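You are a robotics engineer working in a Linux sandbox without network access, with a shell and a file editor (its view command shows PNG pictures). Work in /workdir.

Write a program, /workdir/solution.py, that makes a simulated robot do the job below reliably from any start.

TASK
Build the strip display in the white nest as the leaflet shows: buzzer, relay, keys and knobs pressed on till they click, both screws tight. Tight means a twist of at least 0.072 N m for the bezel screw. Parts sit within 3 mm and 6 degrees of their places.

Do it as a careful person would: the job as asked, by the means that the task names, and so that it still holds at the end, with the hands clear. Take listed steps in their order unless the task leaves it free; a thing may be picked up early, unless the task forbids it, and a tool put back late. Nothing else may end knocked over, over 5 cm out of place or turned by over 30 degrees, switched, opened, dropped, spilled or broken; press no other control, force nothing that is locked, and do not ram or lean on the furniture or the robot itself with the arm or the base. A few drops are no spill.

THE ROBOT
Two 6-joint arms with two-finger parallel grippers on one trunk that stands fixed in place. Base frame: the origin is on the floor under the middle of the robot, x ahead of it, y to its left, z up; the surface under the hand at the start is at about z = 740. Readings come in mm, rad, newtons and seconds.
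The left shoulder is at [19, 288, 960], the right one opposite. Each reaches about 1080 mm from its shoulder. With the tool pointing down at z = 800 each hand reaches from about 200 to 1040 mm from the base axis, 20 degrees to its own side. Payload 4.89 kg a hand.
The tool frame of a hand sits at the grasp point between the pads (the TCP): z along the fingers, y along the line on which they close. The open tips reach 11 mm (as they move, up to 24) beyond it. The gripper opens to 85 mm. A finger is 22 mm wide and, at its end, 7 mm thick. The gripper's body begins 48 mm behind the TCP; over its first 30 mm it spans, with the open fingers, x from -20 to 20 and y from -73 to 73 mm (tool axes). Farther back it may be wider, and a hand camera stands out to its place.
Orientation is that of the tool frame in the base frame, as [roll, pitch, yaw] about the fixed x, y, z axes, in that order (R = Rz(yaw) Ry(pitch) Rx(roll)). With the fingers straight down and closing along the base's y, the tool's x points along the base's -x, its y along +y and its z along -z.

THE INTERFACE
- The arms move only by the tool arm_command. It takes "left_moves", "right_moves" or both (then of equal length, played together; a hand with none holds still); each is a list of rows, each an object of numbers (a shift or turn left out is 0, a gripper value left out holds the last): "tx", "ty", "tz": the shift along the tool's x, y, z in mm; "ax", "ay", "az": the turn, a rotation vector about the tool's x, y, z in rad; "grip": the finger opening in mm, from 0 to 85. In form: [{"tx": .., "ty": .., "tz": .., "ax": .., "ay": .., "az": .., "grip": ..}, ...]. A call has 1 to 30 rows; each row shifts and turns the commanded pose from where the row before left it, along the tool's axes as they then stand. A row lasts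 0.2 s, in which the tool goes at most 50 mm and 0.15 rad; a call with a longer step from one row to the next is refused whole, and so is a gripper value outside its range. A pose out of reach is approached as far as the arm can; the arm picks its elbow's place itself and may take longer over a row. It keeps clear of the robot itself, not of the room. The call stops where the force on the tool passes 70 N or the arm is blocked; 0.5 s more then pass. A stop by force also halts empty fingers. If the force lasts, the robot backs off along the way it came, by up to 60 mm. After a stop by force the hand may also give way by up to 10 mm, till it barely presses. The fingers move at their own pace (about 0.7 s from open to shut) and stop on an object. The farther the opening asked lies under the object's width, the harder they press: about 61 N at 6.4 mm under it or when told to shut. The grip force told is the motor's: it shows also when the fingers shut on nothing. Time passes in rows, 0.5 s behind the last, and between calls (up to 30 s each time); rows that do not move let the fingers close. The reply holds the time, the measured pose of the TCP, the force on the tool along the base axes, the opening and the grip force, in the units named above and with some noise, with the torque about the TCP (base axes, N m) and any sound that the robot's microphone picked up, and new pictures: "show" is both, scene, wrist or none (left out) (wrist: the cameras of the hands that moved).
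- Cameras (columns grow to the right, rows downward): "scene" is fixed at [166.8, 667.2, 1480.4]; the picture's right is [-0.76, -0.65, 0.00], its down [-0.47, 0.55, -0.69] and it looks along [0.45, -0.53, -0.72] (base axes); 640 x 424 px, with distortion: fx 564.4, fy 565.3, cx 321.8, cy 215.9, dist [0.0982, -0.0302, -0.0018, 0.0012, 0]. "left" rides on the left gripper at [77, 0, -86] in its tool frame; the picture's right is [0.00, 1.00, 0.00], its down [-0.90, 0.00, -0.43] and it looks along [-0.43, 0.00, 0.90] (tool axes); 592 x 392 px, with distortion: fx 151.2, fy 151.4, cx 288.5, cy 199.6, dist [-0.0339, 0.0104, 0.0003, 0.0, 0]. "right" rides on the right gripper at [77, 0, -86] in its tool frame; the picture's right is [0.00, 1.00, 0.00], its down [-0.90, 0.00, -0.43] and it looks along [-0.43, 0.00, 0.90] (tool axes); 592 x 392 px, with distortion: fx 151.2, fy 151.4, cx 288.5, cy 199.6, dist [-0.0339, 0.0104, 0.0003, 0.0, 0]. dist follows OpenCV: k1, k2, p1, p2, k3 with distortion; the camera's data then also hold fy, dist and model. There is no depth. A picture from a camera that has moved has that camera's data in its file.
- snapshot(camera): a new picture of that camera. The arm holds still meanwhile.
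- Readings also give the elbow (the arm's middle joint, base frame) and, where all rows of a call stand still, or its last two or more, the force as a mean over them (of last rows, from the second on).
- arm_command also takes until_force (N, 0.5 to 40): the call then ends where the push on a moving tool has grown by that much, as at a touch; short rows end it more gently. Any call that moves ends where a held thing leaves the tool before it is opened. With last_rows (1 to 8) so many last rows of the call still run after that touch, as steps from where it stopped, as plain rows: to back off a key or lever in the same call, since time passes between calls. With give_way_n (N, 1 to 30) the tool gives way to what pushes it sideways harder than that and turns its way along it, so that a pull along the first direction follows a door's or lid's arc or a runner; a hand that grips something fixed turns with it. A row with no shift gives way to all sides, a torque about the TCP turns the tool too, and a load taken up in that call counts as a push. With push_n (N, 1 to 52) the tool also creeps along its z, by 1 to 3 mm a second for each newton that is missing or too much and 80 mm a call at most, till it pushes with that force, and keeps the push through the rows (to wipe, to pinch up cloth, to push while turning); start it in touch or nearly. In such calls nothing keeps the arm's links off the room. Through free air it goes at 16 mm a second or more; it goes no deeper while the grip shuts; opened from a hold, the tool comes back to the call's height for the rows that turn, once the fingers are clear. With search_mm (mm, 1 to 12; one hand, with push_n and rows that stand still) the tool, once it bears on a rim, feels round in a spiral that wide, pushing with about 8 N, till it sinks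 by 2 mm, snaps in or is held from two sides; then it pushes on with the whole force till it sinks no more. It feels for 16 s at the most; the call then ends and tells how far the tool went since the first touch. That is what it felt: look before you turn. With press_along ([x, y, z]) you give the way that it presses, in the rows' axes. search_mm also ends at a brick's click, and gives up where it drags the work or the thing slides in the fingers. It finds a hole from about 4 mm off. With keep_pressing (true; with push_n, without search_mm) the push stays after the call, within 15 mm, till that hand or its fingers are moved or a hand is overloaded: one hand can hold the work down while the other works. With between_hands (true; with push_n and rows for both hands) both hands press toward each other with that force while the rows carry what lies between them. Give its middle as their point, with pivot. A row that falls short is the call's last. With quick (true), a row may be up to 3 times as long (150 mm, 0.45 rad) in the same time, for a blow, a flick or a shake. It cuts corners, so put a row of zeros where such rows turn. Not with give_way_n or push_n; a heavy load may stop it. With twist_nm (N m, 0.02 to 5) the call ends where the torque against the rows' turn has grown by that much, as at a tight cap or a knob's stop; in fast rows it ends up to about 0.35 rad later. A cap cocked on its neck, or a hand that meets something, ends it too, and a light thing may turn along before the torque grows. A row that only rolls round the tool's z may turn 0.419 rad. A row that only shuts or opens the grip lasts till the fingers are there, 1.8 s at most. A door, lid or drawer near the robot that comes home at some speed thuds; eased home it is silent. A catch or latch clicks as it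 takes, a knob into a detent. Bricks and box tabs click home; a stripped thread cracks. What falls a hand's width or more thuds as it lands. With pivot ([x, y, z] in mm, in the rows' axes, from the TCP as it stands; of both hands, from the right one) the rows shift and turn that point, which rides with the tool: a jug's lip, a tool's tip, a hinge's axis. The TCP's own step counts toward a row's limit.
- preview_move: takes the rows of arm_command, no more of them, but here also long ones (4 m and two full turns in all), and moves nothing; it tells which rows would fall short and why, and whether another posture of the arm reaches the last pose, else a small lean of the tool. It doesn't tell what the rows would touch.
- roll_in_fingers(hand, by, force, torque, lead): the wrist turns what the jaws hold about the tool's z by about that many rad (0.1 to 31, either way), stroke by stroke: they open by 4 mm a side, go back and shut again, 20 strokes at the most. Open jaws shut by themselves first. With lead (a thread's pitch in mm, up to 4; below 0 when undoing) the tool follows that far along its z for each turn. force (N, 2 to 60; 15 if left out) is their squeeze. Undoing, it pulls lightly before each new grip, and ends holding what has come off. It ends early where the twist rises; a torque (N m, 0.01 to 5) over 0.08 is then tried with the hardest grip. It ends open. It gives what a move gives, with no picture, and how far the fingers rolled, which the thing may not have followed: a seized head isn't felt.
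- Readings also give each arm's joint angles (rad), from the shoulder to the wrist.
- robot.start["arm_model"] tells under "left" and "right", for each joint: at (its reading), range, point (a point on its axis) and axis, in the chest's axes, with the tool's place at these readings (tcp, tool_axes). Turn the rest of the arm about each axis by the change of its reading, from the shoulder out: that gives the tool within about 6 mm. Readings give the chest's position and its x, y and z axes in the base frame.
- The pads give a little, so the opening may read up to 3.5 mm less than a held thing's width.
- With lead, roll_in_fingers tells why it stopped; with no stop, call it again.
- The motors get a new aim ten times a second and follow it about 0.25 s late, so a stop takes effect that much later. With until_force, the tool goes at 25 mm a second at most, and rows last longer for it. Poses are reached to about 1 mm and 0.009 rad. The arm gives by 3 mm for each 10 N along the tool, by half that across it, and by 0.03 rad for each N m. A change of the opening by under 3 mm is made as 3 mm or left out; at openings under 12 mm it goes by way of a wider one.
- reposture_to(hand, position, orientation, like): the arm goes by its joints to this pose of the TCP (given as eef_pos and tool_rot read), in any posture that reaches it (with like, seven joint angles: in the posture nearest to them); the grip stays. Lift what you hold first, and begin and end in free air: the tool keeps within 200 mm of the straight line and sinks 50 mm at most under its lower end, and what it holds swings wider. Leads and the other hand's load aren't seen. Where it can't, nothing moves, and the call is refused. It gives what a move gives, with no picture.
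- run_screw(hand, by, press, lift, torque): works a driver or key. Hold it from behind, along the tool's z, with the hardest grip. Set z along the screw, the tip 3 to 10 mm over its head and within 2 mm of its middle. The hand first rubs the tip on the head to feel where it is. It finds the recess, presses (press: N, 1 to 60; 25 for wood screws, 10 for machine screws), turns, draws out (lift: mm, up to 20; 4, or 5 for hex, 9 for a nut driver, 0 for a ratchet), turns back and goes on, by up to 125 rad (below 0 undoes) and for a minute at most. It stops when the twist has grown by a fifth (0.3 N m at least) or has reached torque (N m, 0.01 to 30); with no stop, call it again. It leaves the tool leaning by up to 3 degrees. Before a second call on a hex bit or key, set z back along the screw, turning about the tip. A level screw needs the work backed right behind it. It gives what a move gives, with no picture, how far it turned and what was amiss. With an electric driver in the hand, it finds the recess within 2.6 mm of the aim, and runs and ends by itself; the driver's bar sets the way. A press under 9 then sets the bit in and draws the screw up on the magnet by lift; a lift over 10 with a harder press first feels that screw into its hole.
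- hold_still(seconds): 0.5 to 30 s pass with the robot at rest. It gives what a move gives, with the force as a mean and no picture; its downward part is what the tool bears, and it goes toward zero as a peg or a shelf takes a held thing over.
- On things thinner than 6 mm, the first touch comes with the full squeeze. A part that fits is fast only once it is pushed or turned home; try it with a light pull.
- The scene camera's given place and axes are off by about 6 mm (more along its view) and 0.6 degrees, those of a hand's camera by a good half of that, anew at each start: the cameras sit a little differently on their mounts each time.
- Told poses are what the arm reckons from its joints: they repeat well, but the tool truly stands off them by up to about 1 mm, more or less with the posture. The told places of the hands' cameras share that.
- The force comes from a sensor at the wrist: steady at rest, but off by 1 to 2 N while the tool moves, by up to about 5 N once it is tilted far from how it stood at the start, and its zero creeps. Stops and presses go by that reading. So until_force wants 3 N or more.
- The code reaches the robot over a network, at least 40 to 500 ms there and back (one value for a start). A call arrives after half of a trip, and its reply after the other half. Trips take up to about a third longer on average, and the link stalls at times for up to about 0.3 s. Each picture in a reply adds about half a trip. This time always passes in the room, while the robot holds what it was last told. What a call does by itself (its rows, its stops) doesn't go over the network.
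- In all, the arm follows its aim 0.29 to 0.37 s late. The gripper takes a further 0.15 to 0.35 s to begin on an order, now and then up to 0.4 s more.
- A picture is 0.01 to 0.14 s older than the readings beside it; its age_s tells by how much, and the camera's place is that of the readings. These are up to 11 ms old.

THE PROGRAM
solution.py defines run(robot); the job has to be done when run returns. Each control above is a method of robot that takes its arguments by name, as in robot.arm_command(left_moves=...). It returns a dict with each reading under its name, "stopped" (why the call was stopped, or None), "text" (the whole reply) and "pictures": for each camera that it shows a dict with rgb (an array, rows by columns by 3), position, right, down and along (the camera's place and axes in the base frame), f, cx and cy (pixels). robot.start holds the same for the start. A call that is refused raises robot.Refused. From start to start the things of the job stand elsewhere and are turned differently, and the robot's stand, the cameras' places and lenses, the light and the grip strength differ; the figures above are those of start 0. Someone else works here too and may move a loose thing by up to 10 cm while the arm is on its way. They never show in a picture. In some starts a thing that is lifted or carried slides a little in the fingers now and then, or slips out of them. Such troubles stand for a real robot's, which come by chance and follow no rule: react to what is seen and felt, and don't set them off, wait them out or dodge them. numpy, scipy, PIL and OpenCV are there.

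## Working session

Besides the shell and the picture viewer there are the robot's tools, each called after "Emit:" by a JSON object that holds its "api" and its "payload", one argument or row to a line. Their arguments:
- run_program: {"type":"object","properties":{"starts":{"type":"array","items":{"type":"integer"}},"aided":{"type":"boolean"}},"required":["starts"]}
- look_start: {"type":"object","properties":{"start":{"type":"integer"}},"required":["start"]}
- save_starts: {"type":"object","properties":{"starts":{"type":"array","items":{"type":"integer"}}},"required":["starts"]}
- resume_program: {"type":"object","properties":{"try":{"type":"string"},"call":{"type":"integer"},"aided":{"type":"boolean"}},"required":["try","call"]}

Start 0 reads:
clock: 0.0
left_eef_pos: [546.5, 127.5, 1044.2]
left_tool_rot: [3.14, 0.0, -3.14]
left_wrist_force: [0.0, 0.0, 0.0]
left_moment: [0.0, 0.0, 0.0]
left_finger_gap: 85.2
left_gripper_force: 0.0
left_joint angles: [0.304, 0.168, 0.0, 1.641, 1.808, 1.571, 0.305]
left_elbow: [125.9, 392.0, 1379.0]
right_eef_pos: [720.5, -352.5, 998.1]
right_tool_rot: [-3.138, 0.0, -3.14]
right_wrist_force: [0.0, 0.0, 0.0]
right_moment: [0.0, 0.0, 0.0]
right_finger_gap: 85.2
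right_gripper_force: 0.2
right_joint angles: [-0.101, 0.421, 0.0, 1.429, 1.85, 1.574, -0.101]
right_elbow: [232.9, -429.9, 1348.0]
chest position: [-0.1, -0.0, 960.1]
chest axes: [[1.0, 0.0004, 0.0], [-0.0004, 1.0, 0.0], [0.0, 0.0, 1.0]]
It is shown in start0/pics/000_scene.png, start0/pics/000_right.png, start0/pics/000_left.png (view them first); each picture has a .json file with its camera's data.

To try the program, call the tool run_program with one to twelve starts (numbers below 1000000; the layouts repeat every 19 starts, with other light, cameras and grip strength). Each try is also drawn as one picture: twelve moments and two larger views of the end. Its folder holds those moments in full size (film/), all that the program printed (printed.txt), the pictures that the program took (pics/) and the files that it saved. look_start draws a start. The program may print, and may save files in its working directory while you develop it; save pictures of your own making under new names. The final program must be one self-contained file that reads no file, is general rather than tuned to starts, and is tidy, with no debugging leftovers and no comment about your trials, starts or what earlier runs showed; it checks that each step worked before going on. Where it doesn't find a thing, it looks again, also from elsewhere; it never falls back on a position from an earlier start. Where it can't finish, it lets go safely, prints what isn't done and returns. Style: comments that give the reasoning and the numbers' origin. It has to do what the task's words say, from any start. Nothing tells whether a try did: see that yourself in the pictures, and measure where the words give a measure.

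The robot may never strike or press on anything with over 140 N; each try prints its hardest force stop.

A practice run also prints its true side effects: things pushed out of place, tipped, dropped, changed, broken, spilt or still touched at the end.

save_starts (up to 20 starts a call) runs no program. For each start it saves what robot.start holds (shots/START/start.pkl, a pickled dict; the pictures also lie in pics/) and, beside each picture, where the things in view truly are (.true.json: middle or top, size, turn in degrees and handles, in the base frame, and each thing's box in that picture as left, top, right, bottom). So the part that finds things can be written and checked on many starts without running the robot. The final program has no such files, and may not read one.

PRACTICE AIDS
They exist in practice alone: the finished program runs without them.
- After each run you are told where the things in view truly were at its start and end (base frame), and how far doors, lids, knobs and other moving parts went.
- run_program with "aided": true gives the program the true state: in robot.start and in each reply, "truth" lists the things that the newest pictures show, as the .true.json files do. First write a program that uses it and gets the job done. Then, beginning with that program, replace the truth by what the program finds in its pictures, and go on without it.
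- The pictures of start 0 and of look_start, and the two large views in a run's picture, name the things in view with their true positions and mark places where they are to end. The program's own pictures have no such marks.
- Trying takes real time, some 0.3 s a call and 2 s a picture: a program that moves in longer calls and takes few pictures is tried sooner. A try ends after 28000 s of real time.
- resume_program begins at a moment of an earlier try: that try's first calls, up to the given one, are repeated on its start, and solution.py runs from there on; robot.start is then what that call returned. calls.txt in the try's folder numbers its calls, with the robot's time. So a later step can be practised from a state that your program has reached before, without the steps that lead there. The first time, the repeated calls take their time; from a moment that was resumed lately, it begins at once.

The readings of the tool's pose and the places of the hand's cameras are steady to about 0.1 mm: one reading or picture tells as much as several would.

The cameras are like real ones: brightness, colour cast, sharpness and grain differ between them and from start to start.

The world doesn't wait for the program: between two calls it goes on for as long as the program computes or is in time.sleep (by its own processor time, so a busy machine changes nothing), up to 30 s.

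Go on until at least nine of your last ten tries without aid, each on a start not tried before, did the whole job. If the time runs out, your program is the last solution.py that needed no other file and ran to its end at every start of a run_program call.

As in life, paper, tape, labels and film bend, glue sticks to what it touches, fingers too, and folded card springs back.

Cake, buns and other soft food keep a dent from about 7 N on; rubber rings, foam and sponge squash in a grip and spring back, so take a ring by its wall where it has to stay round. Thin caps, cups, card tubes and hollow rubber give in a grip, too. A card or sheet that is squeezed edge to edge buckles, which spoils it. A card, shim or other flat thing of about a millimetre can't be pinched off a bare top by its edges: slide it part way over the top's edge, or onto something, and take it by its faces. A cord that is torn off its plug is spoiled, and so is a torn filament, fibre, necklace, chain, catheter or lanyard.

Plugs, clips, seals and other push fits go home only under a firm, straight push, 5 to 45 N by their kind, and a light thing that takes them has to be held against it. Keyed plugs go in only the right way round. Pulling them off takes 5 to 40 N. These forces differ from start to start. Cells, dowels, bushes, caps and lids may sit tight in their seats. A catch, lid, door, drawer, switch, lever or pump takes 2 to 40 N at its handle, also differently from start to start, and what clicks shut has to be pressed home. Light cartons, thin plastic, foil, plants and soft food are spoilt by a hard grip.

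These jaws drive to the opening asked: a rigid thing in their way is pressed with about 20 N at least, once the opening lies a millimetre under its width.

```bash
cd /workdir; ls -laR . | head -50; cat start0/pics/*.json; nproc; free -g; python3 -V
```

```text
.:
total 16
drwxr-xr-x  4 agent agent 4096 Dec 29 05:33 .
drwxr-xr-x 22 root  root  4096 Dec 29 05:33 ..
drwxr-xr-x  2 agent agent 4096 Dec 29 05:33 pics
drwxr-xr-x  3 agent agent 4096 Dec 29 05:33 start0

./pics:
total 8
drwxr-xr-x 2 agent agent 4096 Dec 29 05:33 .
drwxr-xr-x 4 agent agent 4096 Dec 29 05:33 ..

./start0:
total 12
drwxr-xr-x 3 agent agent 4096 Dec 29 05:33 .
drwxr-xr-x 4 agent agent 4096 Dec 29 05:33 ..
drwxr-xr-x 2 agent agent 4096 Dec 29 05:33 pics

./start0/pics:
total 1124
drwxr-xr-x 2 agent agent   4096 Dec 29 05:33 .
drwxr-xr-x 3 agent agent   4096 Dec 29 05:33 ..
-rw-r--r-- 1 agent agent    267 Jan  1  1970 000_left.json
-rw-r--r-- 1 agent agent 340785 Jan  1  1970 000_left.png
-rw-r--r-- 1 agent agent    271 Jan  1  1970 000_right.json
-rw-r--r-- 1 agent agent 367440 Jan  1  1970 000_right.png
-rw-r--r-- 1 agent agent    275 Jan  1  1970 000_scene.json
-rw-r--r-- 1 agent agent 415965 Jan  1  1970 000_scene.png
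{"position": [469.9, 126.3, 1131.1], "right": [-0.0022, 1.0, 0.0014], "down": [0.9026, 0.0014, 0.4304], "along": [0.4304, 0.0022, -0.9026], "f": 151.2, "cx": 288.5, "cy": 199.6, "fy": 151.4, "dist": [-0.0339, 0.0104, 0.0003, 0.0, 0], "model": "radial", "age_s": 0.04}{"position": [643.7, -353.4, 1084.1], "right": [-0.0015, 1.0, -0.0024], "down": [0.9024, 0.0024, 0.4309], "along": [0.4309, -0.0016, -0.9024], "f": 151.2, "cx": 288.5, "cy": 199.6, "fy": 151.4, "dist": [-0.0339, 0.0104, 0.0003, 0.0, 0], "model": "radial", "age_s": 0.034}{"position": [166.8, 667.2, 1480.4], "right": [-0.7625, -0.647, 0.0], "down": [-0.4663, 0.5495, -0.6933], "along": [0.4486, -0.5286, -0.7206], "f": 564.4, "cx": 321.8, "cy": 215.9, "fy": 565.3, "dist": [0.0982, -0.0302, -0.0018, 0.0012, 0], "model": "radial", "age_s": 0.049}2
               total        used        free      shared  buff/cache   available
Mem:               3           0           3           0           0           3
Swap:              0           0           0
Python 3.13.15
```

View /workdir/start0/pics/000_scene.png

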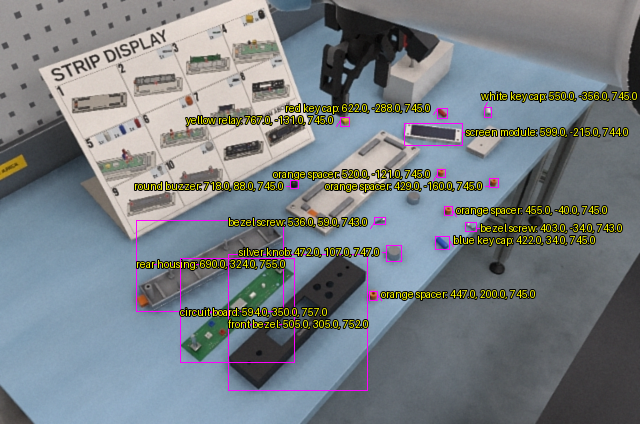

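View /workdir/start0/pics/000_right.png

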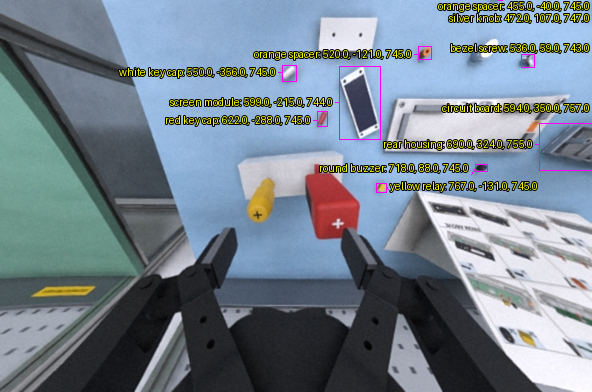

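View /workdir/start0/pics/000_left.png

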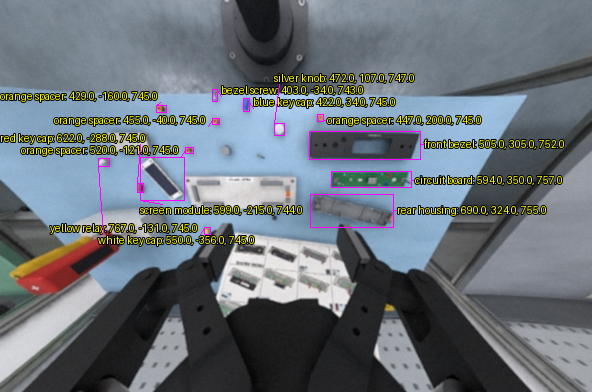

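Emit:
{"api": "save_starts", "payload": {
  "starts": [0,1,2,3,4,5,6,7,8,9,10,11,12,13,14,15,16,17,18]
}}

```text
shots/0: start.pkl, pics/000_scene.true.json, pics/000_right.true.json, pics/000_left.true.json
shots/1: start.pkl, pics/000_scene.true.json, pics/000_right.true.json, pics/000_left.true.json
shots/2: start.pkl, pics/000_scene.true.json, pics/000_right.true.json, pics/000_left.true.json
shots/3: start.pkl, pics/000_scene.true.json, pics/000_right.true.json, pics/000_left.true.json
shots/4: start.pkl, pics/000_scene.true.json, pics/000_right.true.json, pics/000_left.true.json
shots/5: start.pkl, pics/000_scene.true.json, pics/000_right.true.json, pics/000_left.true.json
shots/6: start.pkl, pics/000_scene.true.json, pics/000_right.true.json, pics/000_left.true.json
shots/7: start.pkl, pics/000_scene.true.json, pics/000_right.true.json, pics/000_left.true.json
start 8: the simulator could not run this start; take another
shots/9: start.pkl, pics/000_scene.true.json, pics/000_right.true.json, pics/000_left.true.json
shots/10: start.pkl, pics/000_scene.true.json, pics/000_right.true.json, pics/000_left.true.json
shots/11: start.pkl, pics/000_scene.true.json, pics/000_right.true.json, pics/000_left.true.json
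shots/12: start.pkl, pics/000_scene.true.json, pics/000_right.true.json, pics/000_left.true.json
shots/13: start.pkl, pics/000_scene.true.json, pics/000_right.true.json, pics/000_left.true.json
shots/14: start.pkl, pics/000_scene.true.json, pics/000_right.true.json, pics/000_left.true.json
shots/15: start.pkl, pics/000_scene.true.json, pics/000_right.true.json, pics/000_left.true.json
shots/16: start.pkl, pics/000_scene.true.json, pics/000_right.true.json, pics/000_left.true.json
shots/17: start.pkl, pics/000_scene.true.json, pics/000_right.true.json, pics/000_left.true.json
shots/18: start.pkl, pics/000_scene.true.json, pics/000_right.true.json, pics/000_left.true.json
```

```bash
cd /workdir; ls -R shots/0; cat shots/0/pics/000_scene.true.json; echo; python3 -c "
import pickle
s=pickle.load(open('shots/0/start.pkl','rb'))
for k,v in s.items():
    if k!='pictures': print(k,':',v)
for k,v in s['pictures'].items():
    print(k,{a:(b if a!='rgb' else b.shape) for a,b in v.items()})
"; pip list 2>/dev/null
```

```text
shots/0:
pics
start.pkl

shots/0/pics:
000_left.json
000_left.png
000_left.true.json
000_right.json
000_right.png
000_right.true.json
000_scene.json
000_scene.png
000_scene.true.json
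{"time_s": 0.0, "things": [{"name": "rear housing", "centre": [690.0, 324.0, 755.0], "size": [254.0, 51.0, 30.0], "yaw": -103.0, "tilt": 0, "foot_top_z": [740.0, 770.0], "box": [136, 220, 283, 311]}, {"name": "circuit board", "centre": [594.0, 350.0, 757.0], "size": [208.0, 43.0, 34.0], "yaw": 91.0, "tilt": 0, "foot_top_z": [740.0, 774.0], "box": [180, 258, 294, 362]}, {"name": "orange spacer", "centre": [455.0, -40.0, 745.0], "size": [12.0, 12.0, 11.0], "yaw": -80.0, "tilt": 0, "foot_top_z": [740.0, 751.0], "box": [444, 206, 452, 215]}, {"name": "orange spacer", "centre": [429.0, -160.0, 745.0], "size": [12.0, 12.0, 11.0], "yaw": 143.0, "tilt": 0, "foot_top_z": [740.0, 751.0], "box": [489, 178, 498, 187]}, {"name": "orange spacer", "centre": [520.0, -121.0, 745.0], "size": [12.0, 12.0, 11.0], "yaw": 100.0, "tilt": 0, "foot_top_z": [740.0, 751.0], "box": [437, 169, 445, 177]}, {"name": "orange spacer", "centre": [447.0, 200.0, 745.0], "size": [12.0, 12.0, 11.0], "yaw": 54.0, "tilt": 0, "foot_top_z": [740.0, 751.0], "box": [369, 291, 377, 300]}, {"name": "screen module", "centre": [599.0, -215.0, 744.0], "size": [114.0, 43.0, 8.0], "yaw": -151.0, "tilt": 0, "foot_top_z": [740.0, 748.0], "box": [404, 123, 462, 145]}, {"name": "front bezel", "centre": [505.0, 305.0, 752.0], "size": [249.0, 58.0, 24.0], "yaw": -90.0, "tilt": 0, "foot_top_z": [740.0, 764.0], "box": [228, 254, 367, 390]}, {"name": "round buzzer", "centre": [718.0, 88.0, 745.0], "size": [14.0, 14.0, 10.0], "yaw": -45.0, "tilt": 0, "foot_top_z": [740.0, 750.0], "box": [290, 180, 298, 188]}, {"name": "yellow relay", "centre": [767.0, -131.0, 745.0], "size": [17.0, 13.0, 10.0], "yaw": -20.0, "tilt": 0, "foot_top_z": [740.0, 750.0], "box": [340, 117, 349, 126]}, {"name": "red key cap", "centre": [622.0, -288.0, 745.0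], "size": [11.0, 11.0, 24.0], "yaw": 157.0, "tilt": 90, "foot_top_z": [740.0, 751.0], "box": [437, 108, 447, 118]}, {"name": "blue key cap", "centre": [422.0, 34.0, 745.0], "size": [11.0, 11.0, 24.0], "yaw": 164.0, "tilt": 90, "foot_top_z": [740.0, 751.0], "box": [435, 236, 449, 249]}, {"name": "white key cap", "centre": [550.0, -356.0, 745.0], "size": [11.0, 11.0, 24.0], "yaw": -55.0, "tilt": 90, "foot_top_z": [740.0, 751.0], "box": [484, 107, 491, 117]}, {"name": "bezel screw", "centre": [536.0, 59.0, 743.0], "size": [9.0, 9.0, 20.0], "yaw": 120.0, "tilt": 81, "foot_top_z": [736.0, 750.0], "box": [374, 217, 385, 224]}, {"name": "bezel screw", "centre": [403.0, -34.0, 743.0], "size": [9.0, 9.0, 20.0], "yaw": -131.0, "tilt": 76, "foot_top_z": [735.0, 751.0], "box": [465, 222, 476, 231]}, {"name": "silver knob", "centre": [472.0, 107.0, 747.0], "size": [23.0, 23.0, 15.0], "yaw": -19.0, "tilt": 0, "foot_top_z": [740.0, 755.0], "box": [386, 245, 401, 261]}]}
stopped : None
text : clock: 0.0
left_eef_pos: [546.5, 127.5, 1044.2]
left_tool_rot: [3.14, 0.0, -3.14]
left_wrist_force: [0.0, 0.0, 0.0]
left_moment: [0.0, 0.0, 0.0]
left_finger_gap: 85.2
left_gripper_force: 0.0
left_joint angles: [0.304, 0.168, 0.0, 1.641, 1.808, 1.571, 0.305]
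left_elbow: [125.9, 392.0, 1379.0]
right_eef_pos: [720.5, -352.5, 998.1]
right_tool_rot: [-3.138, 0.0, -3.14]
right_wrist_force: [0.0, 0.0, 0.0]
right_moment: [0.0, 0.0, 0.0]
right_finger_gap: 85.2
right_gripper_force: 0.2
right_joint angles: [-0.101, 0.421, 0.0, 1.429, 1.85, 1.574, -0.101]
right_elbow: [232.9, -429.9, 1348.0]
chest position: [-0.1, -0.0, 960.1]
chest axes: [[1.0, 0.0004, 0.0], [-0.0004, 1.0, 0.0], [0.0, 0.0, 1.0]]
clock : 0.0
left_eef_pos : [546.5, 127.5, 1044.2]
left_tool_rot : [3.14, 0.0, -3.14]
left_wrist_force : [0.0, 0.0, 0.0]
left_moment : [0.0, 0.0, 0.0]
left_finger_gap : 85.2
left_gripper_force : 0.0
left_joint angles : [0.304, 0.168, 0.0, 1.641, 1.808, 1.571, 0.305]
left_elbow : [125.9, 392.0, 1379.0]
right_eef_pos : [720.5, -352.5, 998.1]
right_tool_rot : [-3.138, 0.0, -3.14]
right_wrist_force : [0.0, 0.0, 0.0]
right_moment : [0.0, 0.0, 0.0]
right_finger_gap : 85.2
right_gripper_force : 0.2
right_joint angles : [-0.101, 0.421, 0.0, 1.429, 1.85, 1.574, -0.101]
right_elbow : [232.9, -429.9, 1348.0]
chest position : [-0.1, -0.0, 960.1]
chest axes : [[1.0, 0.0004, 0.0], [-0.0004, 1.0, 0.0], [0.0, 0.0, 1.0]]
arm_model : {'left': {'at': [0.30386, 0.1679, 0.0, 1.64131, 1.80868, 1.57167, 0.30456], 'range': [[-2.96706, 2.96706], [-1.65806, 1.95477], [0.0, 0.0], [0.03491, 2.86234], [-1.15192, 4.76475], [-2.96706, 2.96706], [-3.05433, 3.05433]], 'point': [[60.0, 420.0, 0.0], [18.7, 288.3, 0.0], [18.7, 288.3, 0.0], [125.7, 392.1, 419.0], [489.2, 278.1, 326.4], [451.2, 156.9, 326.4], [546.6, 127.1, 226.4]], 'axis': [[0.0, 0.0, -1.0], [0.2992, 0.9542, 0.0], [0.0, 0.0, 0.0], [0.2992, 0.9542, 0.0], [-0.2992, -0.9542, 0.0], [0.9542, -0.2992, -0.0005], [0.0003, -0.0009, 1.0]], 'slides': [False, False, False, False, False, False, False], 'tcp': [546.5, 127.2, 84.3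], 'tool_axes': [[-1.0, -0.0008, 0.0003], [-0.0008, 1.0, 0.0009], [-0.0003, 0.0009, -1.0]]}, 'right': {'at': [-0.10123, 0.41975, 0.0, 1.43012, 1.85057, 1.57359, -0.10175], 'range': [[-2.96706, 2.96706], [-1.65806, 1.95477], [0.0, 0.0], [0.03491, 2.86234], [-1.15192, 4.76475], [-2.96706, 2.96706], [-3.05433, 3.05433]], 'point': [[60.0, -420.0, 0.0], [73.9, -282.7, 0.0], [73.9, -282.7, 0.0], [233.0, -430.5, 388.1], [607.9, -468.6, 280.1], [620.8, -342.2, 280.1], [720.3, -352.6, 180.2]], 'axis': [[0.0, 0.0, 1.0], [0.101, 0.9949, 0.0], [0.0, 0.0, 0.0], [0.101, 0.9949, 0.0], [-0.101, -0.9949, 0.0], [-0.9949, 0.101, -0.0007], [0.0005, -0.0028, -1.0]], 'slides': [False, False, False, False, False, False, False], 'tcp': [720.4, -353.0, 38.2], 'tool_axes': [[-1.0, -0.0006, -0.0005], [-0.0006, 1.0, -0.0028], [0.0005, -0.0028, -1.0]]}}
scene {'position': array([ 166.8,  667.2, 1480.4]), 'right': array([-0.7625, -0.647 ,  0.    ]), 'down': array([-0.4663,  0.5495, -0.6933]), 'along': array([ 0.4486, -0.5286, -0.7206]), 'f': 564.4, 'cx': 321.8, 'cy': 215.9, 'fy': 565.3, 'dist': array([ 0.0982, -0.0302, -0.0018,  0.0012,  0.    ]), 'model': 'radial', 'age_s': 0.049, 'rgb': (424, 640, 3)}
right {'position': array([ 643.7, -353.4, 1084.1]), 'right': array([-0.0015,  1.    , -0.0024]), 'down': array([0.9024, 0.0024, 0.4309]), 'along': array([ 0.4309, -0.0016, -0.9024]), 'f': 151.2, 'cx': 288.5, 'cy': 199.6, 'fy': 151.4, 'dist': array([-0.0339,  0.0104,  0.0003,  0.    ,  0.    ]), 'model': 'radial', 'age_s': 0.034, 'rgb': (392, 592, 3)}
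left {'position': array([ 469.9,  126.3, 1131.1]), 'right': array([-0.0022,  1.    ,  0.0014]), 'down': array([0.9026, 0.0014, 0.4304]), 'along': array([ 0.4304,  0.0022, -0.9026]), 'f': 151.2, 'cx': 288.5, 'cy': 199.6, 'fy': 151.4, 'dist': array([-0.0339,  0.0104,  0.0003,  0.    ,  0.    ]), 'model': 'radial', 'age_s': 0.04, 'rgb': (392, 592, 3)}
```

View /workdir/tmp/a.png

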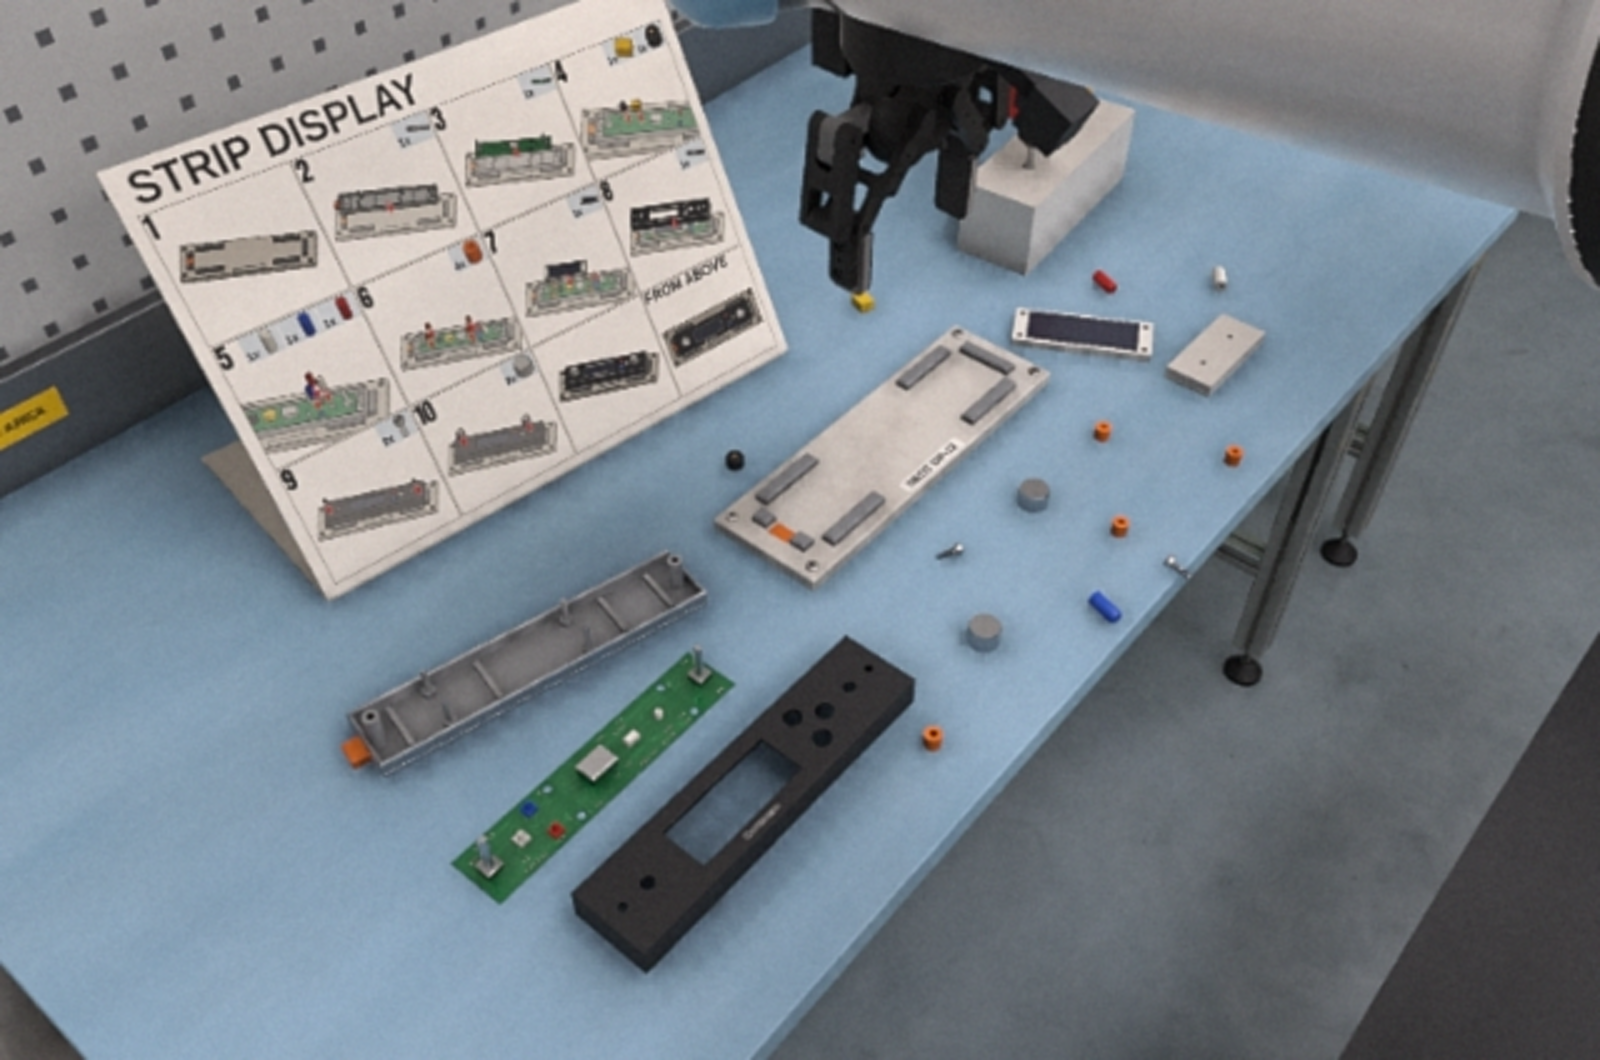

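View /workdir/tmp/b.png

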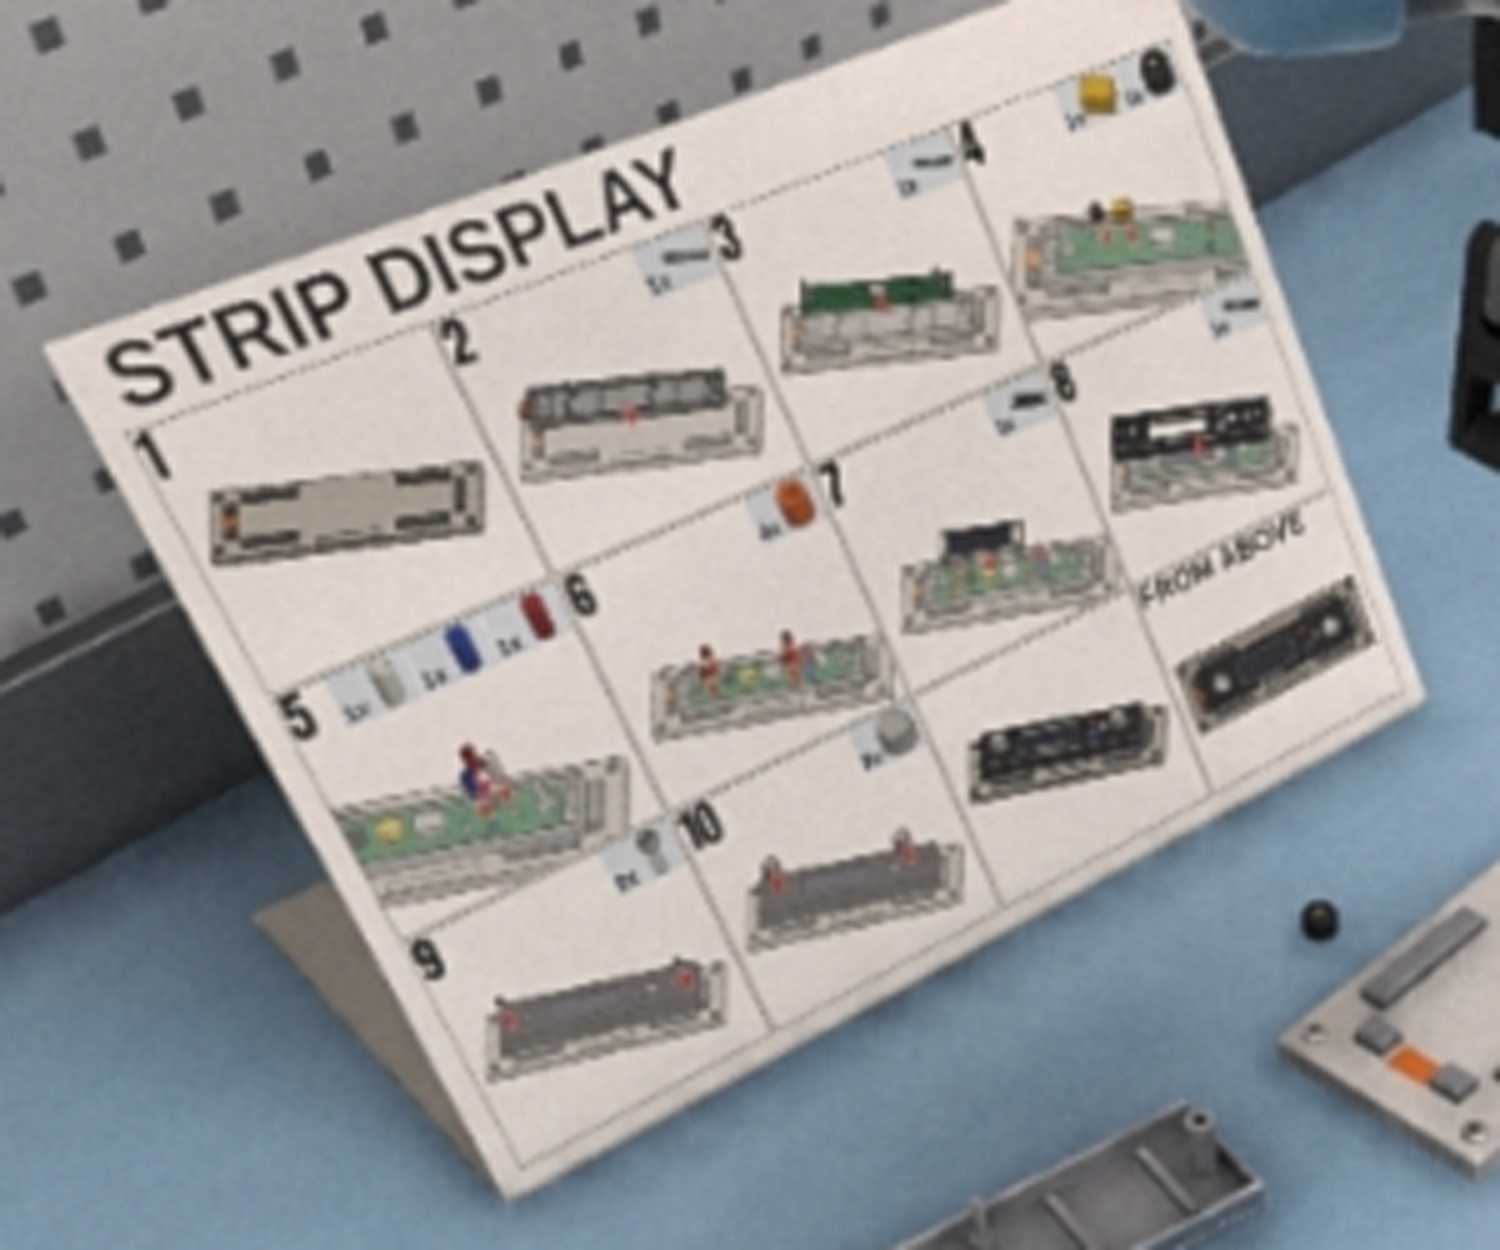

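```bash
cd /workdir; python3 -c "
import cv2, numpy as np
ids=[0,1,2,3,4,5,6,7,9,10,11,12,13,14,15,16,17,18]
for k in range(3):
    ims=[cv2.imread(f'shots/{i}/pics/000_scene.png') for i in ids[k*6:k*6+6]]
    print([im.shape for im in ims])
    ims=[cv2.resize(im,(960,636),interpolation=cv2.INTER_CUBIC) for im in ims]
    for im,i in zip(ims,ids[k*6:]): cv2.putText(im,str(i),(10,40),0,1.2,(0,0,255),2)
    cv2.imwrite(f'tmp/m{k}.png',np.vstack([np.hstack(ims[j:j+2]) for j in (0,2,4)]))
"

```

```text
[(424, 640, 3), (424, 640, 3), (424, 640, 3), (424, 640, 3), (424, 640, 3), (424, 640, 3)]
[(424, 640, 3), (424, 640, 3), (424, 640, 3), (424, 640, 3), (424, 640, 3), (424, 640, 3)]
[(424, 640, 3), (424, 640, 3), (424, 640, 3), (424, 640, 3), (424, 640, 3), (424, 640, 3)]
```

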